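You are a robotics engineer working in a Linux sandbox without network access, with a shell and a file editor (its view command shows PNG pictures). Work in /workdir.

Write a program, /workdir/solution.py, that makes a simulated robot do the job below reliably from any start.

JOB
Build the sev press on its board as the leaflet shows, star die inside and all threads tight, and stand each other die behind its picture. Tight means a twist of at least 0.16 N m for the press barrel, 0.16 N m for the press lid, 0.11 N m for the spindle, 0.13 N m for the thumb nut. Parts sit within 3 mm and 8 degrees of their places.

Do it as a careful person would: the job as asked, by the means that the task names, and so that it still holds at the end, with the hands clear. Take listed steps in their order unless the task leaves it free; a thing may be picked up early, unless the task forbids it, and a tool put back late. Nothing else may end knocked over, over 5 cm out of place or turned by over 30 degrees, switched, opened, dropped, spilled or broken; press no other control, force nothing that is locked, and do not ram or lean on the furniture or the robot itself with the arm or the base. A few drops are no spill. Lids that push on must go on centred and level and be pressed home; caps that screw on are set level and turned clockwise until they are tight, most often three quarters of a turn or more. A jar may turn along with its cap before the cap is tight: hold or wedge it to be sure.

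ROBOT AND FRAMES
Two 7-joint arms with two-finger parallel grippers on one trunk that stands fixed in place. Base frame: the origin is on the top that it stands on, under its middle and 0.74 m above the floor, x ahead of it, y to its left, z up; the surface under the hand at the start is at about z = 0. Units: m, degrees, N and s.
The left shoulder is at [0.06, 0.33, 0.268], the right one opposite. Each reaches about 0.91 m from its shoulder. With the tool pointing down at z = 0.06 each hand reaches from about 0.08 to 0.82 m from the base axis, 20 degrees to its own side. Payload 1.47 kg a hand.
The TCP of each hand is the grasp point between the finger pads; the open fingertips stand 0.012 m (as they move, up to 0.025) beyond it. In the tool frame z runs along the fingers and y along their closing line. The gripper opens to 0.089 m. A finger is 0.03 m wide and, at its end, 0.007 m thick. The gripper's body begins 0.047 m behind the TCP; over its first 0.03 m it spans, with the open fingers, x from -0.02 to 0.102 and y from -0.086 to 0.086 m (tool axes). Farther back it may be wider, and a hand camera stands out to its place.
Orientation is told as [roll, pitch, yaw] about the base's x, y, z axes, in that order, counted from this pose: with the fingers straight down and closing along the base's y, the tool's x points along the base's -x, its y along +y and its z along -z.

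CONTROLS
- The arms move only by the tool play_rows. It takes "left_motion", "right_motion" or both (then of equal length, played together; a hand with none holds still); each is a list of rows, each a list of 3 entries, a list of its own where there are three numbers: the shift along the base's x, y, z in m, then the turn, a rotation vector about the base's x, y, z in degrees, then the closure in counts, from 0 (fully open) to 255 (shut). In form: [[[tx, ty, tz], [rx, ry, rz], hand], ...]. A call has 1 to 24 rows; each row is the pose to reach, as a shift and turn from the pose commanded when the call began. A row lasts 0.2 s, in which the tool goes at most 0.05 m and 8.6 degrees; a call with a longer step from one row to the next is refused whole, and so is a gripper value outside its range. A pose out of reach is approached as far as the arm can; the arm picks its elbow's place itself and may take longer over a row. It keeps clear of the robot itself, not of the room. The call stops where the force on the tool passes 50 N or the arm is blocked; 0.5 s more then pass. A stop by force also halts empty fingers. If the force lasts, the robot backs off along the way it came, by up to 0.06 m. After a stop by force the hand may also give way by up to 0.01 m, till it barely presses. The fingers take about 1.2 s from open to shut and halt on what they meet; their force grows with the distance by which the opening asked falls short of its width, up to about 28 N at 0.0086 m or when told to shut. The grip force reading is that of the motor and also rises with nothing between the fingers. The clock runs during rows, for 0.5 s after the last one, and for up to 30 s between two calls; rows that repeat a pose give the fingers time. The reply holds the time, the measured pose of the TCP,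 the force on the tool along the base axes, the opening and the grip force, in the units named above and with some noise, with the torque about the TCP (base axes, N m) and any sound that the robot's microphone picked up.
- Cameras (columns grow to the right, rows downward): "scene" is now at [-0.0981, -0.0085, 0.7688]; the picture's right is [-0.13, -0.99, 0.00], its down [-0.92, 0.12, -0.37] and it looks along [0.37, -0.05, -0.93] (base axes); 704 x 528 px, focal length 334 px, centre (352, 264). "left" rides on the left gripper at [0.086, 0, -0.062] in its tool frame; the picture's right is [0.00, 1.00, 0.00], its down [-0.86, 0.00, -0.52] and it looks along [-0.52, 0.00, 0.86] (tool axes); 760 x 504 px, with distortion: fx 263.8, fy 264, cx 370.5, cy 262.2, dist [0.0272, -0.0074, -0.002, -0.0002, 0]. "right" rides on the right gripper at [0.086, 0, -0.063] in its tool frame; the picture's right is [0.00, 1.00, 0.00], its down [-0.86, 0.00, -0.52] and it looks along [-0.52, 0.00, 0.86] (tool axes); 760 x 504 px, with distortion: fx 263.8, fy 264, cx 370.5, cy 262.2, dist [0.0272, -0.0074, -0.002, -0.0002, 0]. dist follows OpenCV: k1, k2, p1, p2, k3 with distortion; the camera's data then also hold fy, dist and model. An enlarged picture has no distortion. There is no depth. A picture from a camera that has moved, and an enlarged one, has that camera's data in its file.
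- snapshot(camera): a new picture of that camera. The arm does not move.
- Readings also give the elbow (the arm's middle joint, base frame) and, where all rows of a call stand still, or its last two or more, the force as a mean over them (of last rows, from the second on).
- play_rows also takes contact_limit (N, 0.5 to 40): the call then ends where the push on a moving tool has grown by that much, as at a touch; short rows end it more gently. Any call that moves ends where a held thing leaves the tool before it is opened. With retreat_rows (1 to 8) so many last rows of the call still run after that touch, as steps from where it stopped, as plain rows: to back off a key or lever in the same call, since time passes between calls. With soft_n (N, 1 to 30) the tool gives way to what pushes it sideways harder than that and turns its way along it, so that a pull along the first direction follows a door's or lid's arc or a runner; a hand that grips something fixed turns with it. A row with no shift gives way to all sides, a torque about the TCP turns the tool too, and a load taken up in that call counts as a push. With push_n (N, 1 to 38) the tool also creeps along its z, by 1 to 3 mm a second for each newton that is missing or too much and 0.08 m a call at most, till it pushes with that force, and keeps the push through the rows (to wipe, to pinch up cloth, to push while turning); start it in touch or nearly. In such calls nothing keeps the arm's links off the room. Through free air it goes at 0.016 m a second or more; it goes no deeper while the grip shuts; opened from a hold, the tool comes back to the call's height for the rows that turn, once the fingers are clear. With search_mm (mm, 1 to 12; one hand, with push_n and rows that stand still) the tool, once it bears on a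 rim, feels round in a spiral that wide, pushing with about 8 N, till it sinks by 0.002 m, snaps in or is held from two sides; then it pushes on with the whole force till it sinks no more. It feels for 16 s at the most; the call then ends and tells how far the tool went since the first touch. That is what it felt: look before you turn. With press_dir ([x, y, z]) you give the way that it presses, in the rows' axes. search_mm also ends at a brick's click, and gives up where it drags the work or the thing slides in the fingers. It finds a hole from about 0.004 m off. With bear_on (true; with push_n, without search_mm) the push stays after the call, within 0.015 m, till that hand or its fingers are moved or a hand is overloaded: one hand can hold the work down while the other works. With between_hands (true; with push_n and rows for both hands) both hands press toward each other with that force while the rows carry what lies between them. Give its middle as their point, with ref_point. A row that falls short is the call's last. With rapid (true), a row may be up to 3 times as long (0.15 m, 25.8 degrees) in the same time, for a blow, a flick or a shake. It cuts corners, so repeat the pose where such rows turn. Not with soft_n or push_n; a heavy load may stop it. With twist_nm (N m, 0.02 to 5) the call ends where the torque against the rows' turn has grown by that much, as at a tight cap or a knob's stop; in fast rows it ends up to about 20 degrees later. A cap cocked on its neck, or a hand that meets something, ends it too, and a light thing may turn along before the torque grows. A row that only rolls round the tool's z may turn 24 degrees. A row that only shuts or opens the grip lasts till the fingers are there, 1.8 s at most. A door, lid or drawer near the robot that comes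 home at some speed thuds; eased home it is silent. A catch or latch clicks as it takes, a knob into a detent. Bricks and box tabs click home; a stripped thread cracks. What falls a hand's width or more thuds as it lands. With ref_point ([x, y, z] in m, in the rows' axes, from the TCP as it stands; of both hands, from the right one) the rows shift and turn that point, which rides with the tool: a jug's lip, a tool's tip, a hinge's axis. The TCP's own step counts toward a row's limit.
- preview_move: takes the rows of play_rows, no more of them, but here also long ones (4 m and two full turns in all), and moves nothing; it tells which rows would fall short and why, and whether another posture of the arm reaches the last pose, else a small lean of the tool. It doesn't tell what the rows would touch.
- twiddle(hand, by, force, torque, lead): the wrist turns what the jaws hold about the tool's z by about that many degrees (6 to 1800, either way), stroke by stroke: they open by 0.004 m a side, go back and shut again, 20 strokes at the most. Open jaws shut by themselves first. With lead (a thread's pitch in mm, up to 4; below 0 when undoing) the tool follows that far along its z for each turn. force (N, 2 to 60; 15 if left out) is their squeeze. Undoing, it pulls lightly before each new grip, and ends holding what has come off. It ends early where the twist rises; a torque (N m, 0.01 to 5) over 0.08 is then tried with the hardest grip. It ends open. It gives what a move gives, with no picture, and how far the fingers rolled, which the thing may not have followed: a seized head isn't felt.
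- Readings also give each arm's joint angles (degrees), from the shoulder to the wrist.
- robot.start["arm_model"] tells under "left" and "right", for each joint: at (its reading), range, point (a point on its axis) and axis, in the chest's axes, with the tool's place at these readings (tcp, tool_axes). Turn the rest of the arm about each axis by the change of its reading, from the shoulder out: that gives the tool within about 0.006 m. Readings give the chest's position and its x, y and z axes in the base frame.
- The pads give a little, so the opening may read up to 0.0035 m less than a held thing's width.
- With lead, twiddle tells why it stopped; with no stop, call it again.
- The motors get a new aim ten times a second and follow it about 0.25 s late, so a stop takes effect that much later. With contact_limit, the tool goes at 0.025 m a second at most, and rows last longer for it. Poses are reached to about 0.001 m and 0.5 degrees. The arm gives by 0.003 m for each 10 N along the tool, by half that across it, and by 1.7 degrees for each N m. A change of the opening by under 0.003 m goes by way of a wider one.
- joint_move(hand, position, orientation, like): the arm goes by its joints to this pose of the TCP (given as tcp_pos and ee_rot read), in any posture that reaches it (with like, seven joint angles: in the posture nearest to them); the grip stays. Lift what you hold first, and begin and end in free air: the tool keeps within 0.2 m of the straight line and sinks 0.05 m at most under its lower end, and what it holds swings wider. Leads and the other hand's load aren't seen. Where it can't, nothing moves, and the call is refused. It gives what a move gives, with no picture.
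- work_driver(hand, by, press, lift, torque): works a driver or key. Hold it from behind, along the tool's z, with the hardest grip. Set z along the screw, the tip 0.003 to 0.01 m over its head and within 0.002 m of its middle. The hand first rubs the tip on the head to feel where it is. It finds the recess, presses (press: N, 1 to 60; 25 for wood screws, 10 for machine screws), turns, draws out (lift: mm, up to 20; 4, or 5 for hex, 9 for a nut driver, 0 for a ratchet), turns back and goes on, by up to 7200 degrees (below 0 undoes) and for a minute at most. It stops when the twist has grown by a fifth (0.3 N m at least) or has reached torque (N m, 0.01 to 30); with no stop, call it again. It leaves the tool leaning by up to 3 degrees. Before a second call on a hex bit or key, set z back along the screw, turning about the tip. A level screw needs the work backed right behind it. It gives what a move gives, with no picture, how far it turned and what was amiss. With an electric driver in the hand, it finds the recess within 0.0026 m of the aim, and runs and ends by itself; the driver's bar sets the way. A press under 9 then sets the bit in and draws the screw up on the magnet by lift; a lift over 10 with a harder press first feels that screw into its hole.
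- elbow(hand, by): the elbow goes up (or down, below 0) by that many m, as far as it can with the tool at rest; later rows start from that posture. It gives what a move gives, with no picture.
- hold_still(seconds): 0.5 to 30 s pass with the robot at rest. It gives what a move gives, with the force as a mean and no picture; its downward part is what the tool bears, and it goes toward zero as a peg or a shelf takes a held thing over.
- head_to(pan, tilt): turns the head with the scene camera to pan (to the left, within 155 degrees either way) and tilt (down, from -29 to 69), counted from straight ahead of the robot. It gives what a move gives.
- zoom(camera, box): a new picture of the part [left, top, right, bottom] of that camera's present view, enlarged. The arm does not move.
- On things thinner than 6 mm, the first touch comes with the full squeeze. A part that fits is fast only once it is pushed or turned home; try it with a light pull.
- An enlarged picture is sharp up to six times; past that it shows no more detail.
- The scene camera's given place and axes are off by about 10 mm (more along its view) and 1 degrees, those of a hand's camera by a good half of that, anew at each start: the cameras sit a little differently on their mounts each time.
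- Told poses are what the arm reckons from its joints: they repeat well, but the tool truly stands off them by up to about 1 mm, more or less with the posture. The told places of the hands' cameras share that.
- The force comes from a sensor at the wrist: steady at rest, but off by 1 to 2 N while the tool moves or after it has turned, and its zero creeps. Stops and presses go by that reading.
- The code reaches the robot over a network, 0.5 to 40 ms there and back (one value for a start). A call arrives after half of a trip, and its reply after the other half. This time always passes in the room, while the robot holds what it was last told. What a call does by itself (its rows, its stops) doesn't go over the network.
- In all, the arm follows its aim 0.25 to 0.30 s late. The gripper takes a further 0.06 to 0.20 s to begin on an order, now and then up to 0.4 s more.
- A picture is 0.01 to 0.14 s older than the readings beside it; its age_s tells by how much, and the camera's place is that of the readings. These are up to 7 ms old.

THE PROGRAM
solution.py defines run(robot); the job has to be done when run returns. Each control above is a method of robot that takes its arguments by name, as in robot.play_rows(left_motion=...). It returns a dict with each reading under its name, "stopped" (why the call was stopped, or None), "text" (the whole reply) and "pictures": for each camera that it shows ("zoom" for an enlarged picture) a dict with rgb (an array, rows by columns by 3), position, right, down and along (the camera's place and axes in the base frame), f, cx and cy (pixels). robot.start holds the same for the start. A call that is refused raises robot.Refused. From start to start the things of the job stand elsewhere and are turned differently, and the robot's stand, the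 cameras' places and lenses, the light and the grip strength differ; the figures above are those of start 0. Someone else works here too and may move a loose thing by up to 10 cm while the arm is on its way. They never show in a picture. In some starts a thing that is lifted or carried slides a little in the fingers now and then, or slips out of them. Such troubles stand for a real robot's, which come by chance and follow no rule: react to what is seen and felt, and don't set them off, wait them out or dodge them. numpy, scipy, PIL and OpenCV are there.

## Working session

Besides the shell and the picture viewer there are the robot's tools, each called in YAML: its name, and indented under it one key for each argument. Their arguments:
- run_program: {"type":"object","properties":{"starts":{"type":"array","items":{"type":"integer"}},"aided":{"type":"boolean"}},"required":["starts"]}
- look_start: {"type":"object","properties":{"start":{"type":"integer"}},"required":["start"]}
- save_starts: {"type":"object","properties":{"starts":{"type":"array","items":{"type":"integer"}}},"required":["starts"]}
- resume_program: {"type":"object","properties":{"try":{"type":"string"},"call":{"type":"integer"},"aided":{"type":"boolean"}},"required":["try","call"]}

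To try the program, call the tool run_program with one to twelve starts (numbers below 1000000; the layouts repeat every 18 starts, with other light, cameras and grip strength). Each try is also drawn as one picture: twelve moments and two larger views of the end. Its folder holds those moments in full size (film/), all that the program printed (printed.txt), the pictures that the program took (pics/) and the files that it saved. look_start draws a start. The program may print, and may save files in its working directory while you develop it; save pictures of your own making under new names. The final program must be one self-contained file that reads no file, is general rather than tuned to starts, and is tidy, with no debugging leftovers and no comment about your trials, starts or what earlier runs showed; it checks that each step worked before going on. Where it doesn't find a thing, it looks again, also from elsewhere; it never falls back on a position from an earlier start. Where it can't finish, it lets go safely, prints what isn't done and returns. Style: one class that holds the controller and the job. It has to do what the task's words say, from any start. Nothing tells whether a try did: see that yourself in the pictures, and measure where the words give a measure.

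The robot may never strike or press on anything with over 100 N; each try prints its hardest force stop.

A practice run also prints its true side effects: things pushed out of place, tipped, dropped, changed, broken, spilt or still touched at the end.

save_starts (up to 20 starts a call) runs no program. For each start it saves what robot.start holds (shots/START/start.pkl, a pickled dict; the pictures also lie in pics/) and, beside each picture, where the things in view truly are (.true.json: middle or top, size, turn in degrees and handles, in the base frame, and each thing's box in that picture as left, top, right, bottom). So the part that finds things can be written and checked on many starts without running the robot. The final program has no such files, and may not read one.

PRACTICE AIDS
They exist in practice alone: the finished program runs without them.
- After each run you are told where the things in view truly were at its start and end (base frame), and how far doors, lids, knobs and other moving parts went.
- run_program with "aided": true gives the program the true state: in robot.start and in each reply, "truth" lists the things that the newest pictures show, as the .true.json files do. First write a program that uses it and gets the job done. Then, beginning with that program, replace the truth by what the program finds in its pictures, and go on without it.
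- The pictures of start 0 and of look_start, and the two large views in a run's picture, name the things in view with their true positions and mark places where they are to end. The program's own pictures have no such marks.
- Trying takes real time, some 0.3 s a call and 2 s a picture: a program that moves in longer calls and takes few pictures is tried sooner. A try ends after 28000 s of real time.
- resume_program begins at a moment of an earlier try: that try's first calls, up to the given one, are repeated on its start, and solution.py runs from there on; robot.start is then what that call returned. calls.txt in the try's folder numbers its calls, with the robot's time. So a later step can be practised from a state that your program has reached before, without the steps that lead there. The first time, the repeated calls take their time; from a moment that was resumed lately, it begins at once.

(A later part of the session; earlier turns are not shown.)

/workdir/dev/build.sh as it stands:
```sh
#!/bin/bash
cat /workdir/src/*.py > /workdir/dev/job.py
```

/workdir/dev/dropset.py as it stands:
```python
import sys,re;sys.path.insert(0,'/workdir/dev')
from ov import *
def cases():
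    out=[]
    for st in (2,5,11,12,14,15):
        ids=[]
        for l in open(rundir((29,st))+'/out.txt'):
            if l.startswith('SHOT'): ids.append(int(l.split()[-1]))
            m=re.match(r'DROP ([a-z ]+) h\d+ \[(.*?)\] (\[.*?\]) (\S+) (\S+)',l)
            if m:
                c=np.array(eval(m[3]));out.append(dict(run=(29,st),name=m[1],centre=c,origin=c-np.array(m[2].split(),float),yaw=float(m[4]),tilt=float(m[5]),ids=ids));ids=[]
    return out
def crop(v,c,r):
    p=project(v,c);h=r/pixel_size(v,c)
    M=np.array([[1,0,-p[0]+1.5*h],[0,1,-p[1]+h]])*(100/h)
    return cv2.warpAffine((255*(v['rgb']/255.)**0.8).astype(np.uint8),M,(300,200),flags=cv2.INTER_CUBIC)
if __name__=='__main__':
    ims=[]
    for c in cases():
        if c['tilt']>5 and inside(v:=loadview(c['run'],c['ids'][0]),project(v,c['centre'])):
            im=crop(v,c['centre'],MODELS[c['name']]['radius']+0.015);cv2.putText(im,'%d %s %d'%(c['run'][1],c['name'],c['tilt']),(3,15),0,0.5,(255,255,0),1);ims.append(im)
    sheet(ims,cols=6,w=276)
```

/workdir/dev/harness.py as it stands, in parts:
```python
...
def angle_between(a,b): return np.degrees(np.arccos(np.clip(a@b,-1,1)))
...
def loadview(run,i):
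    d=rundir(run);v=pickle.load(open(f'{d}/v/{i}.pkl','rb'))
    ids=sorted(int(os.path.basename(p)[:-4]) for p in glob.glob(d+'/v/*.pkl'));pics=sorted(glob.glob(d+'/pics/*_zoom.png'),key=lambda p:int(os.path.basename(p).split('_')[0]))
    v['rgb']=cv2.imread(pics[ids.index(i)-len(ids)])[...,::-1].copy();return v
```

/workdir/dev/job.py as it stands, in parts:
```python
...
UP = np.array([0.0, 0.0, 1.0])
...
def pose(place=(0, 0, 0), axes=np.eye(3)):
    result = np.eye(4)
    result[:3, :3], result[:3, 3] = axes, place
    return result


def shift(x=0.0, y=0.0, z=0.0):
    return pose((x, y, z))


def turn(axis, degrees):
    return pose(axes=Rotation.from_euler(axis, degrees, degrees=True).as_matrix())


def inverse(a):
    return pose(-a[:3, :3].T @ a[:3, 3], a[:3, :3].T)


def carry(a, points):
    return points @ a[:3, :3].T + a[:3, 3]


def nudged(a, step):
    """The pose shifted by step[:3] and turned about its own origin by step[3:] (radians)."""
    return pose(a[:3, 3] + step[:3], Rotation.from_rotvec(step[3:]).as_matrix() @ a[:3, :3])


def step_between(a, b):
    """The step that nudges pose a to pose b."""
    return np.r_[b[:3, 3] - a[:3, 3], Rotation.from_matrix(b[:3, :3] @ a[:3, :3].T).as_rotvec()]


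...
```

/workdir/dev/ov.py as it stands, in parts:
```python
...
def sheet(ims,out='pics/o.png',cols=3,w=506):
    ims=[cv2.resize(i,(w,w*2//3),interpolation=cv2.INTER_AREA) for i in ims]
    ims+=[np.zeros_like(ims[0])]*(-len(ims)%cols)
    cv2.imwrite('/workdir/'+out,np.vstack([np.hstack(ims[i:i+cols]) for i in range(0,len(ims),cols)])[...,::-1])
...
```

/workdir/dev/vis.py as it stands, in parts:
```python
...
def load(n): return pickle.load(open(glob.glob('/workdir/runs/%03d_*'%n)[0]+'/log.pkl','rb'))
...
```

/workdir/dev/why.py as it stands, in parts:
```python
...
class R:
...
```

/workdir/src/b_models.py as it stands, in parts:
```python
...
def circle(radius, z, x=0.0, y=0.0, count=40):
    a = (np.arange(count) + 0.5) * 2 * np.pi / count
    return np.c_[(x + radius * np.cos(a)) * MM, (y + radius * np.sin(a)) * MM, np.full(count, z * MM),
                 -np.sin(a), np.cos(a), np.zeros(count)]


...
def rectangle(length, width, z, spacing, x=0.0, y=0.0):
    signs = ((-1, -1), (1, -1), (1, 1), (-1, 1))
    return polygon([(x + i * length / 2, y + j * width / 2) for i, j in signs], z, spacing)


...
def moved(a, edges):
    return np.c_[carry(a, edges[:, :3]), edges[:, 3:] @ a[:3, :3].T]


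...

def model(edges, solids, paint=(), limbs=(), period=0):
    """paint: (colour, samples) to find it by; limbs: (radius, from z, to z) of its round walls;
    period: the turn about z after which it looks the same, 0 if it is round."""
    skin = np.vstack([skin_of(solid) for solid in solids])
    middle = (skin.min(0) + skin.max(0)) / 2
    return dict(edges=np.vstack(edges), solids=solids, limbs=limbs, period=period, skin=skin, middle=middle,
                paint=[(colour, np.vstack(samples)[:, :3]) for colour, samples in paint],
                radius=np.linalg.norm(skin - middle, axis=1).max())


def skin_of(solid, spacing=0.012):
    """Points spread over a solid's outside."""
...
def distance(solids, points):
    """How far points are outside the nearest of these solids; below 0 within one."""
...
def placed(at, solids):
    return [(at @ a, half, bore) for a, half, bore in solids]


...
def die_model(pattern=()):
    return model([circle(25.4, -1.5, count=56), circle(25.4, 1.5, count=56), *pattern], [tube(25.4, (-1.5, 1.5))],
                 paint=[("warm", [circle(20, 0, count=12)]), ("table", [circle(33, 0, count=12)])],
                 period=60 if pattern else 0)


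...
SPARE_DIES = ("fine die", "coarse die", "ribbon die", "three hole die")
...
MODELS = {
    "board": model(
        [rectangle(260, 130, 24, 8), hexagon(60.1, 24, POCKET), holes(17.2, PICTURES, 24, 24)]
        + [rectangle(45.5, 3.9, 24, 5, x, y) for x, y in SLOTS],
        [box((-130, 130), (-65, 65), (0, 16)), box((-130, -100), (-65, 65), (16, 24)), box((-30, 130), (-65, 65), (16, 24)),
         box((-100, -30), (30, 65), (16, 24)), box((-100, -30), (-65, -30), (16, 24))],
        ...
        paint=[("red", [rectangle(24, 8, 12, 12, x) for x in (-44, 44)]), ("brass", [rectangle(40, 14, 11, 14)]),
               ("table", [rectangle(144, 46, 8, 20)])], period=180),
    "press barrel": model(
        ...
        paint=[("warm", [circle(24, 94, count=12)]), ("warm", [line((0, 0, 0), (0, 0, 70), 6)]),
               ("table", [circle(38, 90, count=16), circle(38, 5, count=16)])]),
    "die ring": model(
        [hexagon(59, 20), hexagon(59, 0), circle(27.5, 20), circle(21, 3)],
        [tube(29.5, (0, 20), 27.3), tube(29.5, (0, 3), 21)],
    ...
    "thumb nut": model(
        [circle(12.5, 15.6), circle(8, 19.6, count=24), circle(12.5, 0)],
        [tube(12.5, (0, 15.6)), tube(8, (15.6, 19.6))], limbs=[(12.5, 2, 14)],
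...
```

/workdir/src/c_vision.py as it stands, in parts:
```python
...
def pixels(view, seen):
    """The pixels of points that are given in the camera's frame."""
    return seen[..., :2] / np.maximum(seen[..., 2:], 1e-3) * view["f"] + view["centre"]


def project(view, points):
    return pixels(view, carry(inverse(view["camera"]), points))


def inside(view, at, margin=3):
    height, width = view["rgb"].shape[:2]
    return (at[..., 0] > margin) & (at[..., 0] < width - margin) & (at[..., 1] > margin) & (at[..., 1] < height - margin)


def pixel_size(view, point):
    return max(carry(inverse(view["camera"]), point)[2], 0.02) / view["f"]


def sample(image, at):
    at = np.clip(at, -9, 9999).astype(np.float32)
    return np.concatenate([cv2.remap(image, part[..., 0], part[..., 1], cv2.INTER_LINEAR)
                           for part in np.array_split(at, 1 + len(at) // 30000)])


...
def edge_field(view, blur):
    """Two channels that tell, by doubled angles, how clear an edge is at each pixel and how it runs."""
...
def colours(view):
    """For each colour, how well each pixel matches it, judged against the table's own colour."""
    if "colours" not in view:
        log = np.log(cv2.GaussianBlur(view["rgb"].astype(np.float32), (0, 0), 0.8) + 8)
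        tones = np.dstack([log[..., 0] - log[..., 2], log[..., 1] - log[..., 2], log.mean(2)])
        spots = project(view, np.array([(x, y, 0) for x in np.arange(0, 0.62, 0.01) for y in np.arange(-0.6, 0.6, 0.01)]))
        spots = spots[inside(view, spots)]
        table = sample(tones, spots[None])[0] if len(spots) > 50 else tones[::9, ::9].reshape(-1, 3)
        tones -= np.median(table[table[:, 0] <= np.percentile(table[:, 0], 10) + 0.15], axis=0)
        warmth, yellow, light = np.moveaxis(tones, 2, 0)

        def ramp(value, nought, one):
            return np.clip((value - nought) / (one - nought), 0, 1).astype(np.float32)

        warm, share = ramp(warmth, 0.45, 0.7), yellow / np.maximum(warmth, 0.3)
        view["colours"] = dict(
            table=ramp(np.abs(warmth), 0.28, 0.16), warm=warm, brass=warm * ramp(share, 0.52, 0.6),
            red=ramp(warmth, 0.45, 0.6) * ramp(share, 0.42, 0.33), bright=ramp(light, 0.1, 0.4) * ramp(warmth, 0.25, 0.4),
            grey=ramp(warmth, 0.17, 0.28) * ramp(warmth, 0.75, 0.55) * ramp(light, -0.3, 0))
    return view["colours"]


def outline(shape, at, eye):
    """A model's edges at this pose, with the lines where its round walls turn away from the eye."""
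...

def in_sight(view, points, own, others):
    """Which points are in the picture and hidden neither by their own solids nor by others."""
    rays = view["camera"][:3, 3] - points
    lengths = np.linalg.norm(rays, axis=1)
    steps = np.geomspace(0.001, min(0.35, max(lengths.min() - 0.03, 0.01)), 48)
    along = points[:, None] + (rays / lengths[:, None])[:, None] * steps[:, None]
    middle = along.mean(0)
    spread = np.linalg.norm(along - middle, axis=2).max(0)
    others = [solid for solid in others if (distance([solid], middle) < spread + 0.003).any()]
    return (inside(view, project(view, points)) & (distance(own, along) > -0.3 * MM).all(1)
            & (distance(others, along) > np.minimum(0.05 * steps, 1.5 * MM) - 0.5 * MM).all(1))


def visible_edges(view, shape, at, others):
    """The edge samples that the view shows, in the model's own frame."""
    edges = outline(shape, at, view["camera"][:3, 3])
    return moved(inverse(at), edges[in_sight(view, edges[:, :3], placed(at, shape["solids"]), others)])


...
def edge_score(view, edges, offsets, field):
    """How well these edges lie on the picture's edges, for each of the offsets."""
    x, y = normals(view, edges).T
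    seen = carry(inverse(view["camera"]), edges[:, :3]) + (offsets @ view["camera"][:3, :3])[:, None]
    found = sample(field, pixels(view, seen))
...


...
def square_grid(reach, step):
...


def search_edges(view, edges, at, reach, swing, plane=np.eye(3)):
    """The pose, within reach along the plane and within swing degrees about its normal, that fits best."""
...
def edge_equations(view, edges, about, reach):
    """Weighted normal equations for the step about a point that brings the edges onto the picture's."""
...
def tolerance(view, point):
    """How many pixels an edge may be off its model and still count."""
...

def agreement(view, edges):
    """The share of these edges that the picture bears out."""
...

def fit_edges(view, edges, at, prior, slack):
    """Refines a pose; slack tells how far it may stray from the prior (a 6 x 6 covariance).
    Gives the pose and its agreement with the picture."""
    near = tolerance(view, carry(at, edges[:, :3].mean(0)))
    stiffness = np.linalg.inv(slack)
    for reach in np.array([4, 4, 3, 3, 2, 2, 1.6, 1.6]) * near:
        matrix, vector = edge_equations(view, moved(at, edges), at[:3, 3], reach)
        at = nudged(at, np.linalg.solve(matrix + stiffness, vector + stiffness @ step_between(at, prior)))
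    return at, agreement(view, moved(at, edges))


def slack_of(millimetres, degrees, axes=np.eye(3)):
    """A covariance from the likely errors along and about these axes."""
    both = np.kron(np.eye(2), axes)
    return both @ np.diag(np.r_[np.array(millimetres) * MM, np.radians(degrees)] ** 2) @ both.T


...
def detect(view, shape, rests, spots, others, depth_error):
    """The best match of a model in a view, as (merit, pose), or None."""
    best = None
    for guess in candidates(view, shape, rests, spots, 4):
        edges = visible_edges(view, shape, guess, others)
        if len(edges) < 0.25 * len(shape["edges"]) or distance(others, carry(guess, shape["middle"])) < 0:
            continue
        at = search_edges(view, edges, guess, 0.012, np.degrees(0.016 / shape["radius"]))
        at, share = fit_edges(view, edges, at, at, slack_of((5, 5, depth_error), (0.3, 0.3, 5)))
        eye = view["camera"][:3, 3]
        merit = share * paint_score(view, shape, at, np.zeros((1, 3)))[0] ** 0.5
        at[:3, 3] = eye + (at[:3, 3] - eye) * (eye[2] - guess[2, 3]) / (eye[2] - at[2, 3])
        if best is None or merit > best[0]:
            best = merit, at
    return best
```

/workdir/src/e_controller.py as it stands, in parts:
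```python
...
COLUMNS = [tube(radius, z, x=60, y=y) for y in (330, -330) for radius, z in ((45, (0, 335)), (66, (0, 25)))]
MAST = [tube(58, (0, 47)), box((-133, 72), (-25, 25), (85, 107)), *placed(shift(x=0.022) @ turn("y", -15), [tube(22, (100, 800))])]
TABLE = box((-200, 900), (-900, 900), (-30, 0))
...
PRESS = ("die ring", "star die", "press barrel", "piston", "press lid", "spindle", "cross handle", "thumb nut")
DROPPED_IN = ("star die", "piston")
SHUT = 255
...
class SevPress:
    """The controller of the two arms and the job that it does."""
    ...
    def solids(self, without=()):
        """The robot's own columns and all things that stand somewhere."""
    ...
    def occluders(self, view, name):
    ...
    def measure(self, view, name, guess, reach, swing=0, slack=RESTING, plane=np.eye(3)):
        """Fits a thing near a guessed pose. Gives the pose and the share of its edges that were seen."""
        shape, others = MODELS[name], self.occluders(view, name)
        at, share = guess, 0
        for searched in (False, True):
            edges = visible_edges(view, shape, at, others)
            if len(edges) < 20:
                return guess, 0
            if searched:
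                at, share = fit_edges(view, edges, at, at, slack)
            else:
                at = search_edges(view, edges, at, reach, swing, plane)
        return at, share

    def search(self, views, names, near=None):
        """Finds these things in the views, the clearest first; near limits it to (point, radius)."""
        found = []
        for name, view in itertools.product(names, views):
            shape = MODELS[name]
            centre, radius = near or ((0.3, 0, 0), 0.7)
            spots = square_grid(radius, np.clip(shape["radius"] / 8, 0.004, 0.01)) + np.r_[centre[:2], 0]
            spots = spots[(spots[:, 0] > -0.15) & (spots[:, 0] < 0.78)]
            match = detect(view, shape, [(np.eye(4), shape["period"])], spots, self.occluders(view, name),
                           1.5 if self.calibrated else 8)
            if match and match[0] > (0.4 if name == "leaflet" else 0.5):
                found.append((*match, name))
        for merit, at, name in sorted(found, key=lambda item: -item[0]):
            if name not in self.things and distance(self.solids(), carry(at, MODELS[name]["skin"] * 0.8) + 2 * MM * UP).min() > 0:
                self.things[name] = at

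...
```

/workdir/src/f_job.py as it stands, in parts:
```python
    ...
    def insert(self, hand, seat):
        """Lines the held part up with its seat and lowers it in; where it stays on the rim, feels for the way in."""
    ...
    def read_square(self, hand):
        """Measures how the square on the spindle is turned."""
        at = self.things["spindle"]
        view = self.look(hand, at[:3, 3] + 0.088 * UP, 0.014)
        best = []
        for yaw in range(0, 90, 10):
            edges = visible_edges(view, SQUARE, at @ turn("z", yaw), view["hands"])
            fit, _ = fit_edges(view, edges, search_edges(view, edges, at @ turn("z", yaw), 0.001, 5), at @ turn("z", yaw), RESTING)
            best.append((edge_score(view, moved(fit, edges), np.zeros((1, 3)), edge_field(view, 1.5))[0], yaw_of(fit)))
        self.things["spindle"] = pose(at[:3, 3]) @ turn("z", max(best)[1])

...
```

View /workdir/pics/o.png

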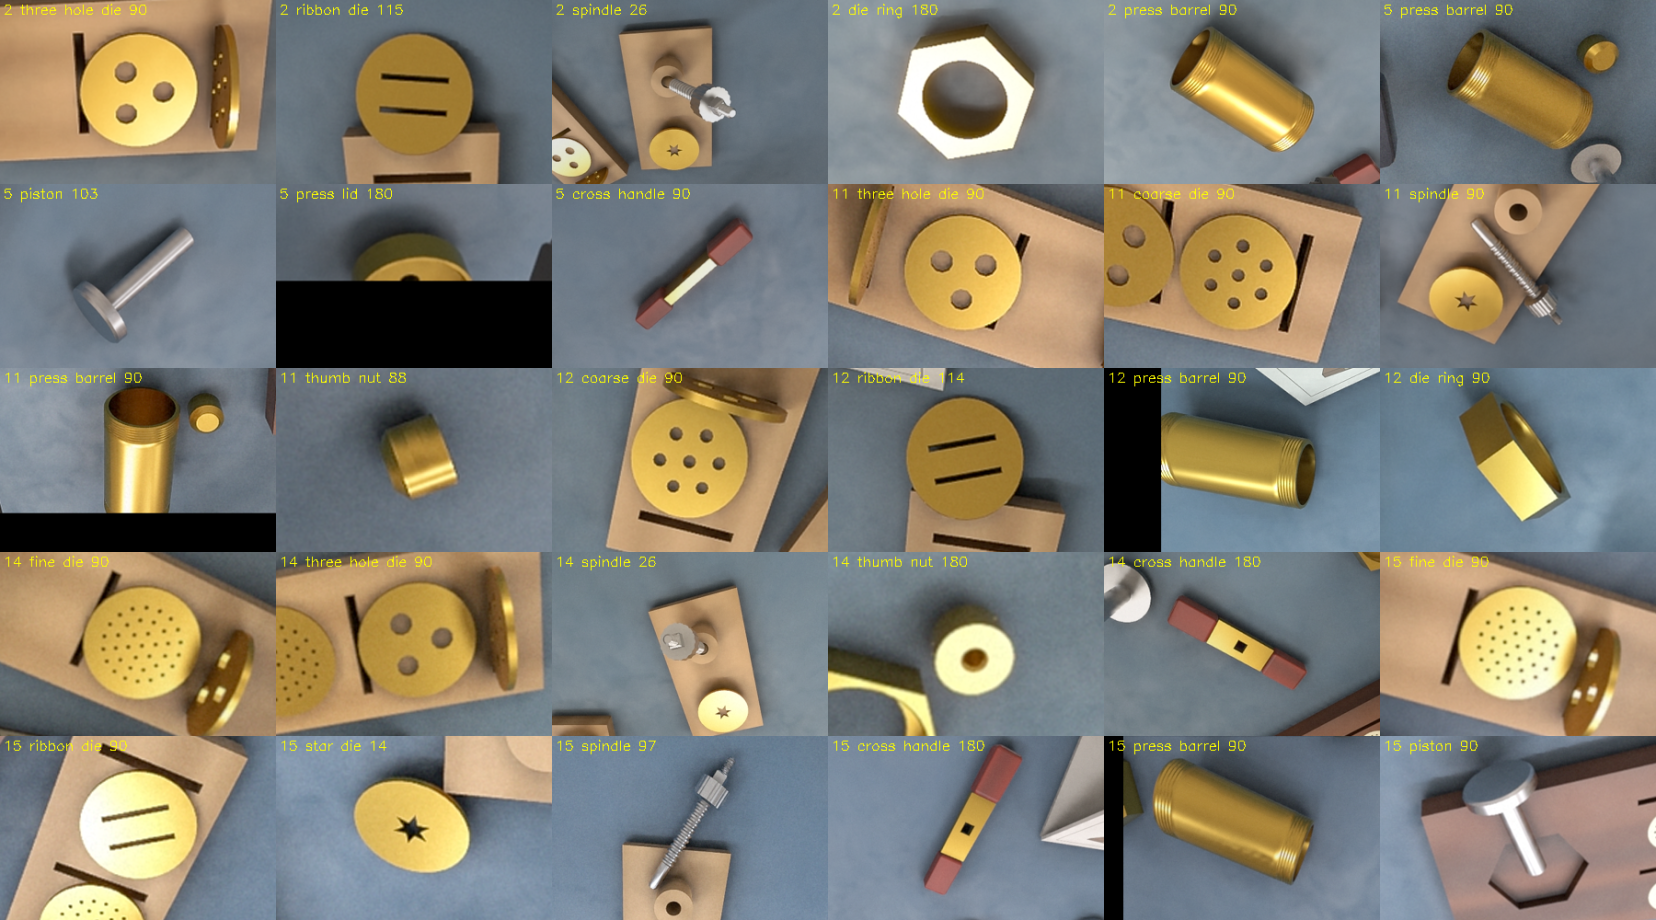

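```bash
cd /workdir; python3 - <<'E'
p='src/c_vision.py';s=open(p).read()
old=s[s.index("def fit_edges("):s.index("def slack_of(")]
new='''def fit_edges(sights, at, prior, slack, reaches=(4, 4, 3, 3, 2, 2, 1.6, 1.6)):
    """Refines a pose on (view, edges) pairs; slack tells how far it may stray from the prior (a 6 x 6
    covariance). Gives the pose and its agreement with the pictures."""
    nears = [tolerance(view, carry(at, edges[:, :3].mean(0))) for view, edges in sights]
    stiffness = np.linalg.inv(slack)
    for reach in reaches:
        matrices, vectors = zip(*[edge_equations(view, moved(at, edges), at[:3, 3], reach * near)
                                  for (view, edges), near in zip(sights, nears)])
        at = nudged(at, np.linalg.solve(sum(matrices) + stiffness, sum(vectors) + stiffness @ step_between(at, prior)))
    return at, np.mean([agreement(view, moved(at, edges)) for view, edges in sights])


'''
s=s.replace(old,new).replace("fit_edges(view, edges, at, at, slack_of((5","fit_edges([(view, edges)], at, at, slack_of((5")
s=s.rstrip('\n')+'''


def attitudes(shape):
    """Turns that are spread over all the ways in which a part may lie."""
    step = np.clip(np.degrees(0.008 / shape["radius"]), 9, 22.5)
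    for tilt in np.linspace(0, shape["tilts"], 1 + round(shape["tilts"] / step)):
        count = round(360 * max(np.sin(np.radians(tilt)), shape["period"] > 0) / step)
        for yaw, twist in itertools.product(np.linspace(0, 360, max(count, 1), endpoint=False), {0, shape["period"] / 2}):
            yield turn("z", yaw) @ turn("y", tilt) @ turn("z", twist)


def lying_poses(view, shape, spots, known):
    """The likeliest poses of a part that lies anyhow near these spots, among things whose edges are known."""
    size = pixel_size(view, spots.mean(0))
    fresh = np.ones(view["rgb"].shape[:2], np.float32)
    for x, y in project(view, known[:, :3]).round().astype(int):
        cv2.circle(fresh, (x, y), round(0.003 / size), 0, -1)
    field = cv2.GaussianBlur(edge_field(view, 0.5) * fresh[..., None], (0, 0), 0.0013 / size)
    found = []
    for axes in attitudes(shape):
        level = shift(z=0.008 - carry(axes, shape["skin"])[:, 2].min()) @ pose(-carry(axes, shape["middle"]) * [1, 1, 0]) @ axes
        seen = carry(inverse(view["camera"]) @ level, shape["core"]) + (spots @ view["camera"][:3, :3])[:, None]
        paint = sample(colours(view)["thing"], pixels(view, seen)).mean(1)
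        for tile in np.unique((spots[paint > 0.6, :2] / 0.08).round(), axis=0):
            chosen = (paint > 0.6) & ((spots[:, :2] / 0.08).round() == tile).all(1)
            at = pose(spots[chosen].mean(0)) @ level
            edges = outline(shape, at, view["camera"][:3, 3])
            edges = edges[::1 + len(edges) // 110]
            edges = edges[in_sight(view, edges[:, :3], placed(at, shape["solids"]), [], 12)]
            if len(edges) > 20:
                scores = edge_score(view, edges, spots[chosen] - spots[chosen].mean(0), field) * paint[chosen]
                found.append((scores.max(), pose(spots[chosen][scores.argmax()]) @ level))
    return [at for _, at in sorted(found, key=lambda item: -item[0])[:24]]


'''
s=s.replace("def in_sight(view, points, own, others):","def in_sight(view, points, own, others, count=48):").replace("0.01)), 48)","0.01)), count)")
s=s.replace('''            grey=ramp(warmth, 0.17, 0.28) * ramp(warmth, 0.75, 0.55) * ramp(light, -0.3, 0))''','''            grey=ramp(warmth, 0.17, 0.28) * ramp(warmth, 0.75, 0.55) * ramp(light, -0.3, 0), thing=ramp(warmth, 0.08, 0.2))''')
open(p,'w').write(s)
p='src/e_controller.py';s=open(p).read()
s=s.replace("fit_edges(view, edges, at, at, slack)","fit_edges([(view, edges)], at, at, slack)")
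s=s.replace('''    def search(self, views''','''    def measure_lying(self, views, name, guess, slack):
        """Fits a part freely in several views. Gives the pose and the share of its edges that were seen."""
        shape, at = MODELS[name], guess
        for reaches in ((9, 7, 5, 4), (5, 4, 3, 2), (2, 1.6, 1.6)):
            sights = [(view, visible_edges(view, shape, at, self.occluders(view, name))) for view in views]
            sights = [sight for sight in sights if len(sight[1]) > 0.2 * len(shape["edges"])]
            if not sights:
                return guess, 0
            at, share = fit_edges(sights, at, guess, slack, reaches)
        return at, share

    def search_lying(self, views, name, centre, radius):
        """The best match, as (share, pose), of a part that lies anyhow within radius of a point."""
        shape, best = MODELS[name], (0, None)
        spots = square_grid(radius, 0.0025) + np.r_[centre[:2], 0]
        for view in views:
            known = np.vstack([outline(MODELS[other], at, view["camera"][:3, 3]) for other, at in self.things.items()])
            for guess in lying_poses(view, shape, spots[inside(view, project(view, spots), 20)], known):
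                at, share = self.measure_lying([view], name, guess, slack_of((8, 8, 12), (15, 15, 15)))
                if share > 0.5:
                    at, share = self.measure_lying(views, name, at, slack_of((8, 8, 12), (15, 15, 15)))
                if share > best[0] and distance(self.solids() + [TABLE], carry(at, shape["core"])).mean() > 0:
                    best = share, at
        return best

    def search(self, views''')
open(p,'w').write(s)
p='src/f_job.py';s=open(p).read()
s=s.replace("fit_edges(view, edges, search_edges(view, edges, at @ turn(\"z\", yaw), 0.001, 5), at","fit_edges([(view, edges)], search_edges(view, edges, at @ turn(\"z\", yaw), 0.001, 5), at")
open(p,'w').write(s)
p='src/b_models.py';s=open(p).read()
s=s.replace('''def model(edges, solids, paint=(), limbs=(), period=0):
    """paint: (colour, samples) to find it by; limbs: (radius, from z, to z) of its round walls;
    period: the turn about z after which it looks the same, 0 if it is round."""
    skin = np.vstack([skin_of(solid) for solid in solids])
    middle = (skin.min(0) + skin.max(0)) / 2
    return dict(edges=np.vstack(edges), solids=solids, limbs=limbs, period=period, skin=skin, middle=middle,
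''','''def model(edges, solids, paint=(), limbs=(), period=0, tilts=180):
    """paint: (colour, samples) to find it by; limbs: (radius, from z, to z) of its round walls;
    period: the turn about z after which it looks the same, 0 if it is round; tilts: 90 if both its ends are alike."""
    skin = np.vstack([skin_of(solid) for solid in solids])
    middle = (skin.min(0) + skin.max(0)) / 2
    core = np.vstack([skin_of((at, np.maximum(half - 0.003, 0), bore)) for at, half, bore in solids])
    return dict(edges=np.vstack(edges), solids=solids, limbs=limbs, period=period, tilts=tilts, skin=skin, middle=middle,
                core=core[np.linspace(0, len(core) - 1, 14).astype(int)],
''')
s=s.replace("period=60 if pattern else 0)","period=60 if pattern else 0, tilts=90)")
s=s.replace('''("table", [rectangle(144, 46, 8, 20)])], period=180),''','''("table", [rectangle(144, 46, 8, 20)])], period=180, tilts=90),''')
s=s.replace('''circle(38, 5, count=16)])]),''','''circle(38, 5, count=16)])], tilts=90),''')
s=s.replace('''[circle(12.5, 15.6), circle(8, 19.6, count=24), circle(12.5, 0)],''','''[circle(12.5, 15.6), circle(8, 19.6, count=24), circle(12.5, 0), circle(4.4, 0, count=16)],''')
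s=s.replace('''circle(27.5, 20), circle(21, 3)],''','''circle(27.5, 20), circle(21, 3), circle(21, 0)],''')
open(p,'w').write(s)
E
dev/build.sh
cat > dev/lytest.py <<'E'
import sys;sys.path.insert(0,'/workdir/dev')
from dropset import *
from why import R
import multiprocessing as mp
def tilt(at,name):
    t=angle_between(at[:3,2],UP);return t
def one(c):
    cv2.setNumThreads(1)
    s=SevPress(R(0));vs=[loadview(c['run'],i) for i in c['ids']];s.things=dict(vs[0]['things']);s.things.pop(c['name'],None)
    t0=time.time();share,at=s.search_lying(vs,c['name'],c['origin'],0.14)
    txt='%2d %-14s d%3.0f true tilt %3.0f'%(c['run'][1],c['name'],np.linalg.norm((c['centre']-c['origin'])[:2])*1000,c['tilt'])
    if at is None: return txt+' none',None,0
    e=(carry(at,MODELS[c['name']]['middle'])-c['centre'])*1000;t=tilt(at,c['name'])
    tt=abs(90-c['tilt']) if c['name'] in SPARE_DIES else c['tilt']
    if MODELS[c['name']]['tilts']==90: t,tt=min(t,180-t),min(tt,180-tt)
    ok=np.linalg.norm(e)<3 and abs(t-tt)<4
    return txt+' share %.2f err %s dtilt %.0f %.0fs %s'%(share,np.round(e,1),t-tt,time.time()-t0,'' if ok else 'BAD'),at,share
if __name__=='__main__':
    cs=[c for c in cases() if len(sys.argv)<3 or any(a in c['name'] for a in sys.argv[2:])]
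    with mp.Pool(os.cpu_count()) as p: rs=p.map(one,cs,1)
    pickle.dump((cs,rs),open('/tmp/ly.pkl','wb'))
    for r in rs:
        if sys.argv[1]=='all' or 'BAD' in r[0] or 'none' in r[0]: print(r[0])
    print('good shares',sorted(round(r[2],2) for r in rs if not('BAD' in r[0] or 'none' in r[0]))[:12],len(rs))
E
nproc; time OMP_NUM_THREADS=1 OPENBLAS_NUM_THREADS=1 python3 dev/lytest.py all 2>&1 | sed 's/  */ /g'
```

```text
2
Still running in the background as job /tmp/bash_jobs.1000/0e09fad0bcab (pid 6832).
```

```bash
cat /tmp/bash_jobs.1000/0e09fad0bcab/stdout | sed 's/true tilt/t/; s/share //; s/dtilt/dt/; s/press //'; cat /tmp/bash_jobs.1000/0e09fad0bcab/stderr
```

```text
2
 2 three hole die d 26 t 90 0.94 err [-0.3 0. -1.1] dt 2 9s 
 2 ribbon die d 37 t 115 0.97 err [-1. -0.7 1.5] dt 1 9s 
 2 spindle d 18 t 26 0.50 err [ 16.3 9.6 -21.2] dt -18 41s BAD
 2 die ring d 45 t 180 0.86 err [-0.1 -0.7 0.6] dt -0 29s 
 2 cross handle d 9 t 0 0.97 err [ 0.6 -0.5 0.3] dt 1 44s 
 2 barrel d 70 t 90 0.77 err [ 0.7 0.5 -0.8] dt -3 9s 
 2 lid d 63 t 0 0.90 err [ 0. -0.5 0.3] dt 0 26s 
 5 three hole die d 0 t 3 0.97 err [-0.1 0.9 0.4] dt 3 7s 
 5 coarse die d 10 t 0 0.96 err [0.3 1. 0.3] dt -0 6s 
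 5 star die d 4 t 0 1.00 err [-0.5 0.6 -0.3] dt 0 22s 
 5 spindle d240 t 85 0.63 err [178.2 290.3 53.6] dt 77 56s BAD
 5 barrel d 77 t 90 0.82 err [-0.1 1.3 0.6] dt -1 18s 
 5 piston d 84 t 103 0.59 err [-19.2 156.9 11.2] dt -23 30s BAD
 5 die ring d 53 t 0 0.91 err [0.1 1.4 0.8] dt 0 38s 
 5 lid d208 t 180 0.40 err [ 68.4 -153.1 31. ] dt -114 8s BAD
 5 cross handle d 33 t 90 0.74 err [0.6 1.4 0.5] dt -7 27s BAD
11 three hole die d 18 t 90 0.99 err [ 1.5 0.1 -0.5] dt 0 9s 
11 coarse die d 24 t 90 0.99 err [55.4 4.2 0.1] dt 0 9s BAD
11 star die d 2 t 0 1.00 err [ 1.9 -0. -0.7] dt 1 22s 
11 spindle d 55 t 90 0.78 err [ 1.6 -0.8 -0.4] dt -0 44s 
11 lid d213 t 3 0.68 err [-127.2 -80.2 33.9] dt 84 15s BAD
11 barrel d123 t 90 0.78 err [ 1.3 -0.8 -0.5] dt -1 16s 
11 cross handle d 5 t 0 0.90 err [ 0.7 -0.8 0.6] dt 4 71s 
11 thumb nut d 94 t 88 0.66 err [ 2.8 1.1 -1.3] dt -9 10s BAD
11 piston d 4 t 0 0.88 err [ 0.5 -0.7 -2. ] dt 0 18s 
11 die ring d 23 t 0 0.96 err [ 0.1 -0.5 -0.8] dt 0 22s 
12 coarse die d 31 t 90 0.96 err [-0.3 0.3 0.1] dt 0 8s 
12 ribbon die d 36 t 114 0.84 err [-0.1 0.5 0.6] dt -2 9s 
12 star die d 9 t 0 0.93 err [ 0.4 -0. -0.1] dt 1 19s 
12 spindle d 0 t 0 0.87 err [-0.3 0.4 -0.4] dt 0 50s 
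12 barrel d128 t 90 0.73 err [-1.4 0. 1. ] dt -0 20s 
12 thumb nut d407 t 88 0.56 err [-553.6 -105.6 6.8] dt 36 4s BAD
12 cross handle d 57 t 0 0.82 err [ 0.5 -0.7 0.7] dt 0 38s 
12 lid d 94 t 0 0.85 err [1.5 0.7 0. ] dt 0 17s 
12 piston d 30 t 0 0.84 err [ 0.3 0.8 -0.5] dt 0 40s 
12 die ring d 12 t 90 0.60 err [97.9 47.6 4.1] dt 15 50s BAD
14 fine die d 21 t 90 0.88 err [-1.5 -0.7 0.5] dt 0 9s 
14 three hole die d 25 t 90 0.94 err [-0.9 -0.4 -0.7] dt 1 8s 
14 star die d 5 t 0 0.99 err [-1.1 0.1 -0. ] dt 1 17s 
14 spindle d 18 t 26 0.57 err [ 1.6 5.7 -7.5] dt -10 40s BAD
14 piston d 36 t 0 0.88 err [-1.3 -0.6 -0.6] dt 0 16s 
14 die ring d 10 t 0 0.88 err [-0.6 -0.2 0.1] dt 1 36s 
14 thumb nut d 68 t 180 0.93 err [ 144.9 -117.9 -5.9] dt -113 10s BAD
14 lid d 12 t 0 0.87 err [-1. 0.1 0.5] dt 1 18s 
14 cross handle d 13 t 180 0.90 err [-1.4 0.6 1.3] dt 2 51s 
14 barrel d158 t 90 0.78 err [-0.4 1.1 -2.9] dt -2 11s BAD
15 fine die d 26 t 90 0.95 err [ 0.1 0.7 -0.3] dt 1 10s 
15 ribbon die d 28 t 90 0.96 err [ 0.6 0.1 -0.6] dt 2 10s 
15 star die d 77 t 14 0.87 err [0.7 0.7 0.6] dt -1 19s 
15 spindle d 49 t 97 0.52 err [-100.9 130.4 46. ] dt -58 42s BAD
15 lid d 38 t 0 0.86 err [ 0.8 0.4 -0.6] dt 1 20s 
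15 die ring d 16 t 0 0.94 err [ 0.7 0.7 -0.1] dt 1 27s 
15 cross handle d 67 t 180 0.88 err [0.4 0.4 0.5] dt 1 36s 
15 thumb nut d161 t 88 0.79 err [-55.2 271.4 9.4] dt -37 9s BAD
15 barrel d101 t 90 0.65 err [ 0.5 -0.8 0.2] dt -1 15s 
15 piston d 88 t 90 0.51 err [ 29.9 129.7 6.2] dt 51 31s BAD
good shares [np.float64(0.65), np.float64(0.73), np.float64(0.77), np.float64(0.78), np.float64(0.78), np.float64(0.82), np.float64(0.82), np.float64(0.84), np.float64(0.84), np.float64(0.85), np.float64(0.86), np.float64(0.86)] 56

real	11m8.296s
user	21m18.154s
sys	0m1.189s
```

```bash
cd /workdir; cat > /tmp/t.py <<'E'
import sys;sys.path.insert(0,'/workdir/dev')
from dropset import *
ims=[]
for c in cases():
    if (c['run'][1],c['name']) in ((2,'three hole die'),(2,'spindle'),(5,'piston'),(11,'spindle'),(12,'die ring'),(14,'thumb nut'),(15,'spindle'),(15,'piston'),(15,'ribbon die')):
        v=loadview(c['run'],c['ids'][0]);C=colours(v);ims.append(v['rgb'])
        ims.append((np.dstack([C['brass'],C['grey'],C['table']*0.5])*255).astype(np.uint8))
sheet(ims,cols=6,w=300)
E
python3 /tmp/t.py
```

```text
(no output)
```

View /workdir/pics/o.png

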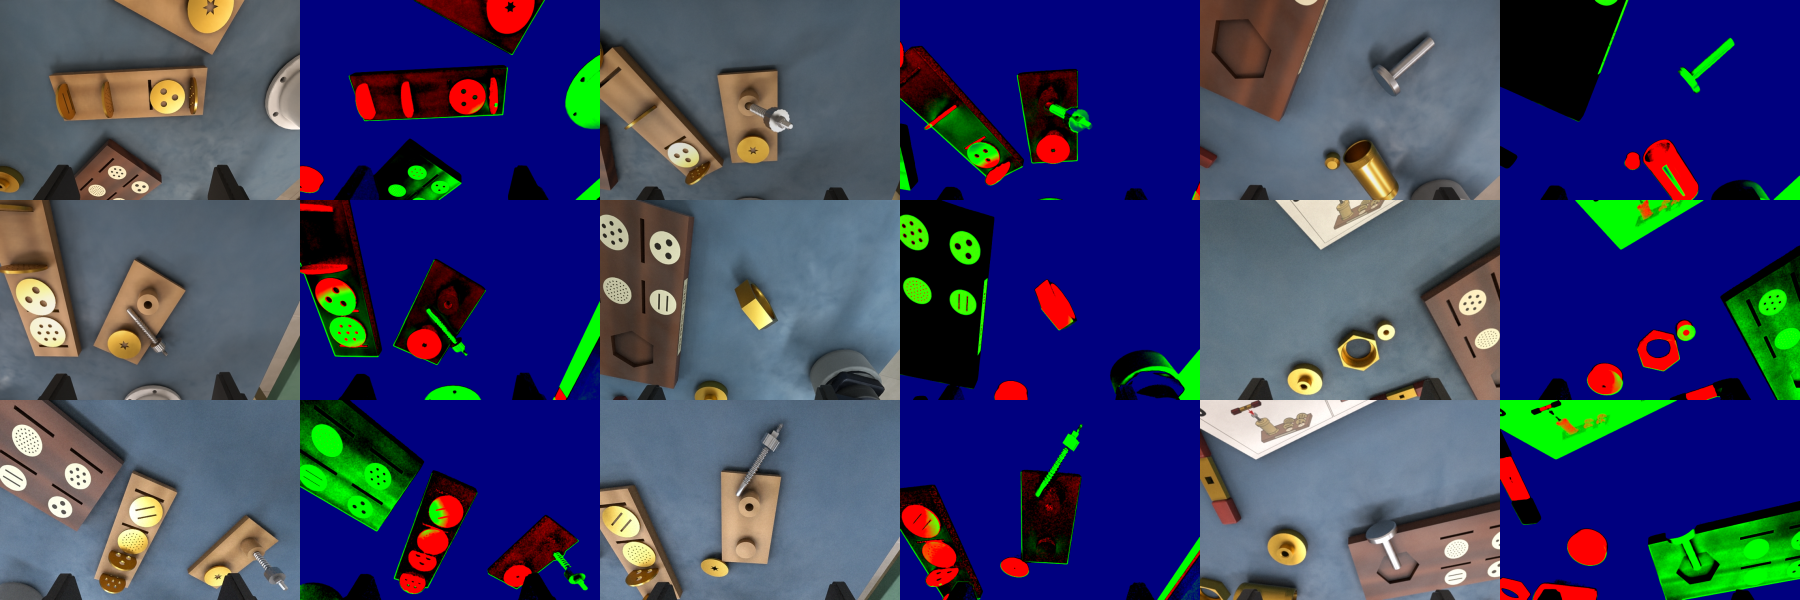

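```bash
cd /workdir; python3 - <<'E'
p='src/c_vision.py';s=open(p).read()
s=s[:s.index("def lying_poses(")]+'''def silhouette(view, solids):
    """The pixels that these solids cover, holes and all."""
    mask = np.zeros(view["rgb"].shape[:2], np.uint8)
    for solid in solids:
        seen = carry(inverse(view["camera"]), skin_of(solid, 0.05))
        corners = pixels(view, seen[seen[:, 2] > 0.01]).round().astype(np.int32)
        if len(corners):
            cv2.fillConvexPoly(mask, cv2.convexHull(corners), 1)
    return mask


def on_level(view, at, height):
    """The points at this height that these pixels show."""
    rays = np.c_[(at - view["centre"]) / view["f"], np.ones(len(at))] @ view["camera"][:3, :3].T
    return view["camera"][:3, 3] + rays * (height - view["camera"][2, 3]) / np.minimum(rays[:, 2:], -1e-3)


def lying_poses(view, shape, patch):
    """The likeliest poses of a part that lies anyhow and shows as this patch of the picture."""
    shown = np.argwhere(patch)[:, ::-1]
    size = pixel_size(view, on_level(view, shown, 0.015).mean(0))
    field, paint = edge_field(view, 0.0015 / size), cv2.GaussianBlur(patch.astype(np.float32), (0, 0), 0.0015 / size)
    hull = cv2.fillConvexPoly(np.zeros_like(patch), cv2.convexHull(shown), 1)
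    stride = max(1, round(0.0025 / size))
    middles, found = np.argwhere(hull[::stride, ::stride])[:, ::-1] * stride, []
    for axes in attitudes(shape):
        centred = axes @ pose(-shape["middle"])
        spots = on_level(view, middles, 0.008 - carry(centred, shape["skin"])[:, 2].min())
        covered = sample(paint, project(view, carry(centred, shape["core"]) + spots[:, None])).mean(1)
        chosen = np.argsort(-covered)[:80]
        at = pose(spots[chosen[0]]) @ centred
        edges = outline(shape, at, view["camera"][:3, 3])
        edges = edges[::1 + len(edges) // 120]
        edges = edges[in_sight(view, edges[:, :3], placed(at, shape["solids"]), [], 12)] if covered.max() > 0.4 else []
        if len(edges) > 20:
            scores = edge_score(view, edges, spots[chosen] - spots[chosen[0]], field) * covered[chosen]
            found.append((scores.max(), pose(spots[chosen[scores.argmax()]]) @ centred))
    return [at for _, at in sorted(found, key=lambda item: -item[0])[:12]]


'''
s=s.replace(", thing=ramp(warmth, 0.08, 0.2))",")")
open(p,'w').write(s)
p='src/e_controller.py';s=open(p).read()
s=s[:s.index("    def search_lying(")]+'''    def strays(self, view, name):
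        """The patches of a view that may show this part, for no known thing explains them, as (point, mask)."""
        tones, size = colours(view), pixel_size(view, on_level(view, np.array([view["rgb"].shape[1::-1]]) / 2, 0)[0])
        brush = np.ones((1 + 2 * round(0.002 / size),) * 2, np.uint8)
        known = cv2.dilate(silhouette(view, self.solids(without=["board", "die holder", "parts holder"]) + view["hands"]), brush)
        board = cv2.dilate(silhouette(view, placed(self.things["board"], MODELS["board"]["solids"])), brush)
        metal = (np.maximum(tones["brass"], np.maximum(tones["grey"], tones["red"]) * (1 - board)) > 0.6) * (1 - known)
        metal = cv2.morphologyEx(cv2.morphologyEx(metal, cv2.MORPH_OPEN, np.ones((3, 3))), cv2.MORPH_CLOSE, brush)
        found, radius = [], MODELS[name]["radius"]
        for contour in cv2.findContours(metal, cv2.RETR_EXTERNAL, cv2.CHAIN_APPROX_NONE)[0]:
            point = on_level(view, contour[:, 0], 0.015).mean(0)
            area = cv2.contourArea(contour) * pixel_size(view, point) ** 2
            if 0.08 < area / radius ** 2 < 8 and -0.15 < point[0] < 0.8 and abs(point[1]) < 0.9:
                patch = cv2.drawContours(np.zeros_like(metal), [contour], 0, 1, -1)
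                if (tones["brass"][patch > 0].mean() < 0.12) == (name in STEEL):
                    found.append((point, patch))
        return found

    def search_lying(self, views, name, centre):
        """The pose of a part that lies anyhow near a point, or None."""
        shape, best, slack = MODELS[name], (0.4, None), slack_of((8, 8, 12), (15, 15, 15))
        for view in views:
            for _, patch in sorted(self.strays(view, name), key=lambda stray: np.linalg.norm(stray[0] - centre))[:3]:
                for guess in lying_poses(view, shape, patch):
                    at, share = self.measure_lying([view], name, guess, slack)
                    at, share = self.measure_lying(views, name, at, slack) if share > 0.35 else (at, 0)
                    cover = silhouette(view, placed(at, shape["solids"]))
                    merit = share * np.sqrt((cover & patch).sum() / (cover | patch).sum())
                    if merit > best[0] and share > 0.5:
                        best = merit, at
        return best

'''+s[s.index("    def search(self, views"):]
s=s.replace('''DROPPED_IN =''','''STEEL = ("piston", "spindle")
DROPPED_IN =''')
open(p,'w').write(s)
p='dev/lytest.py';s=open(p).read()
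s=s.replace("c['origin'],0.14)","c['origin'])").replace("round(r[2],2)","round(float(r[2]),2)")
s=s.replace("s.things.pop(c['name'],None)","s.things.pop(c['name'],None);s.things.update({o['name']:pose(o['centre']-MODELS[o['name']]['middle'])@(turn('z',o['yaw']) if o['name']=='cross handle' else np.eye(4)) for o in cases() if o['run']==c['run'] and o['ids'][0]<c['ids'][0]});s.body=COLUMNS+placed(turn('z',pickle.load(open(f\"/workdir/shots/{c['run'][1]}/start.pkl\",'rb'))['head pan, tilt'][0]),MAST)")
s=s.replace("cs=[c for c in cases() if len(sys.argv)<3 or any(a in c['name'] for a in sys.argv[2:])]","cs=[c for c in cases() if len(sys.argv)<3 or any(a in '%d %s'%(c['run'][1],c['name']) for a in sys.argv[2:])]")
open(p,'w').write(s)
E
dev/build.sh; export OMP_NUM_THREADS=1 OPENBLAS_NUM_THREADS=1; time timeout 550 python3 dev/lytest.py bad 2>&1 | sed 's/  */ /g'
```

```text
 2 spindle d 18 true tilt 26 share 0.58 err [ 6.1 -4.6 -3.6] dtilt -9 7s BAD
 5 spindle d240 true tilt 85 none
 5 press lid d208 true tilt 180 share 0.97 err [-6.7 4.9 -7.7] dtilt -2 4s BAD
11 press lid d213 true tilt 3 share 0.41 err [-19.4 -0.8 -7.3] dtilt 100 1s BAD
11 thumb nut d 94 true tilt 88 share 0.55 err [ 1.2 -2.4 0.4] dtilt 17 6s BAD
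11 piston d 4 true tilt 0 none
12 thumb nut d407 true tilt 88 none
12 press lid d 94 true tilt 0 share 0.91 err [ 0.7 0.1 -13.3] dtilt 179 3s BAD
14 spindle d 18 true tilt 26 share 0.69 err [-215.7 -272.6 -50.5] dtilt 78 10s BAD
14 thumb nut d 68 true tilt 180 share 0.82 err [-1.3 0.1 1.1] dtilt -7 3s BAD
14 press barrel d158 true tilt 90 share 0.75 err [-0.3 1.3 -3.1] dtilt -2 3s BAD
15 spindle d 49 true tilt 97 none
15 press lid d 38 true tilt 0 share 0.90 err [ 0.6 0.4 -12.7] dtilt 179 3s BAD
15 thumb nut d161 true tilt 88 share 0.59 err [ 0.2 1.2 -1.6] dtilt -61 2s BAD
15 piston d 88 true tilt 90 none
good shares [0.57, 0.6, 0.63, 0.64, 0.71, 0.75, 0.75, 0.75, 0.78, 0.79, 0.79, 0.79] 56
real	1m58.769s
user	3m51.304s
sys	0m1.408s
```

```bash
cd /workdir; cat > dev/lyshow.py <<'E'
import sys;sys.path.insert(0,'/workdir/dev')
from dropset import *
cs,rs=pickle.load(open('/tmp/ly.pkl','rb'));ims=[]
for c,r in zip(cs,rs):
    if any(a in '%d %s'%(c['run'][1],c['name']) for a in sys.argv[1:]):
        for i in c['ids']:
            v=loadview(c['run'],i);rad=MODELS[c['name']]['radius']+0.008;im=crop(v,c['centre'],rad);p=project(v,c['centre']);h=rad/pixel_size(v,c['centre'])
            if r[1] is not None:
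                e=moved(r[1],visible_edges(v,MODELS[c['name']],r[1],[]))
                for q in (project(v,e[:,:3])-p)*100/h+[150,100]: cv2.circle(im,(int(q[0]),int(q[1])),1,(255,0,255),-1)
            cv2.putText(im,'%d %s'%(c['run'][1],c['name']),(3,15),0,0.5,(255,255,0),1);ims.append(im)
sheet(ims,cols=6,w=300)
E
python3 dev/lyshow.py '2 spindle' '14 spindle' '15 spindle' '11 thumb' '15 thumb' '12 press lid' '11 piston' '5 piston'
```

```text
(no output)
```

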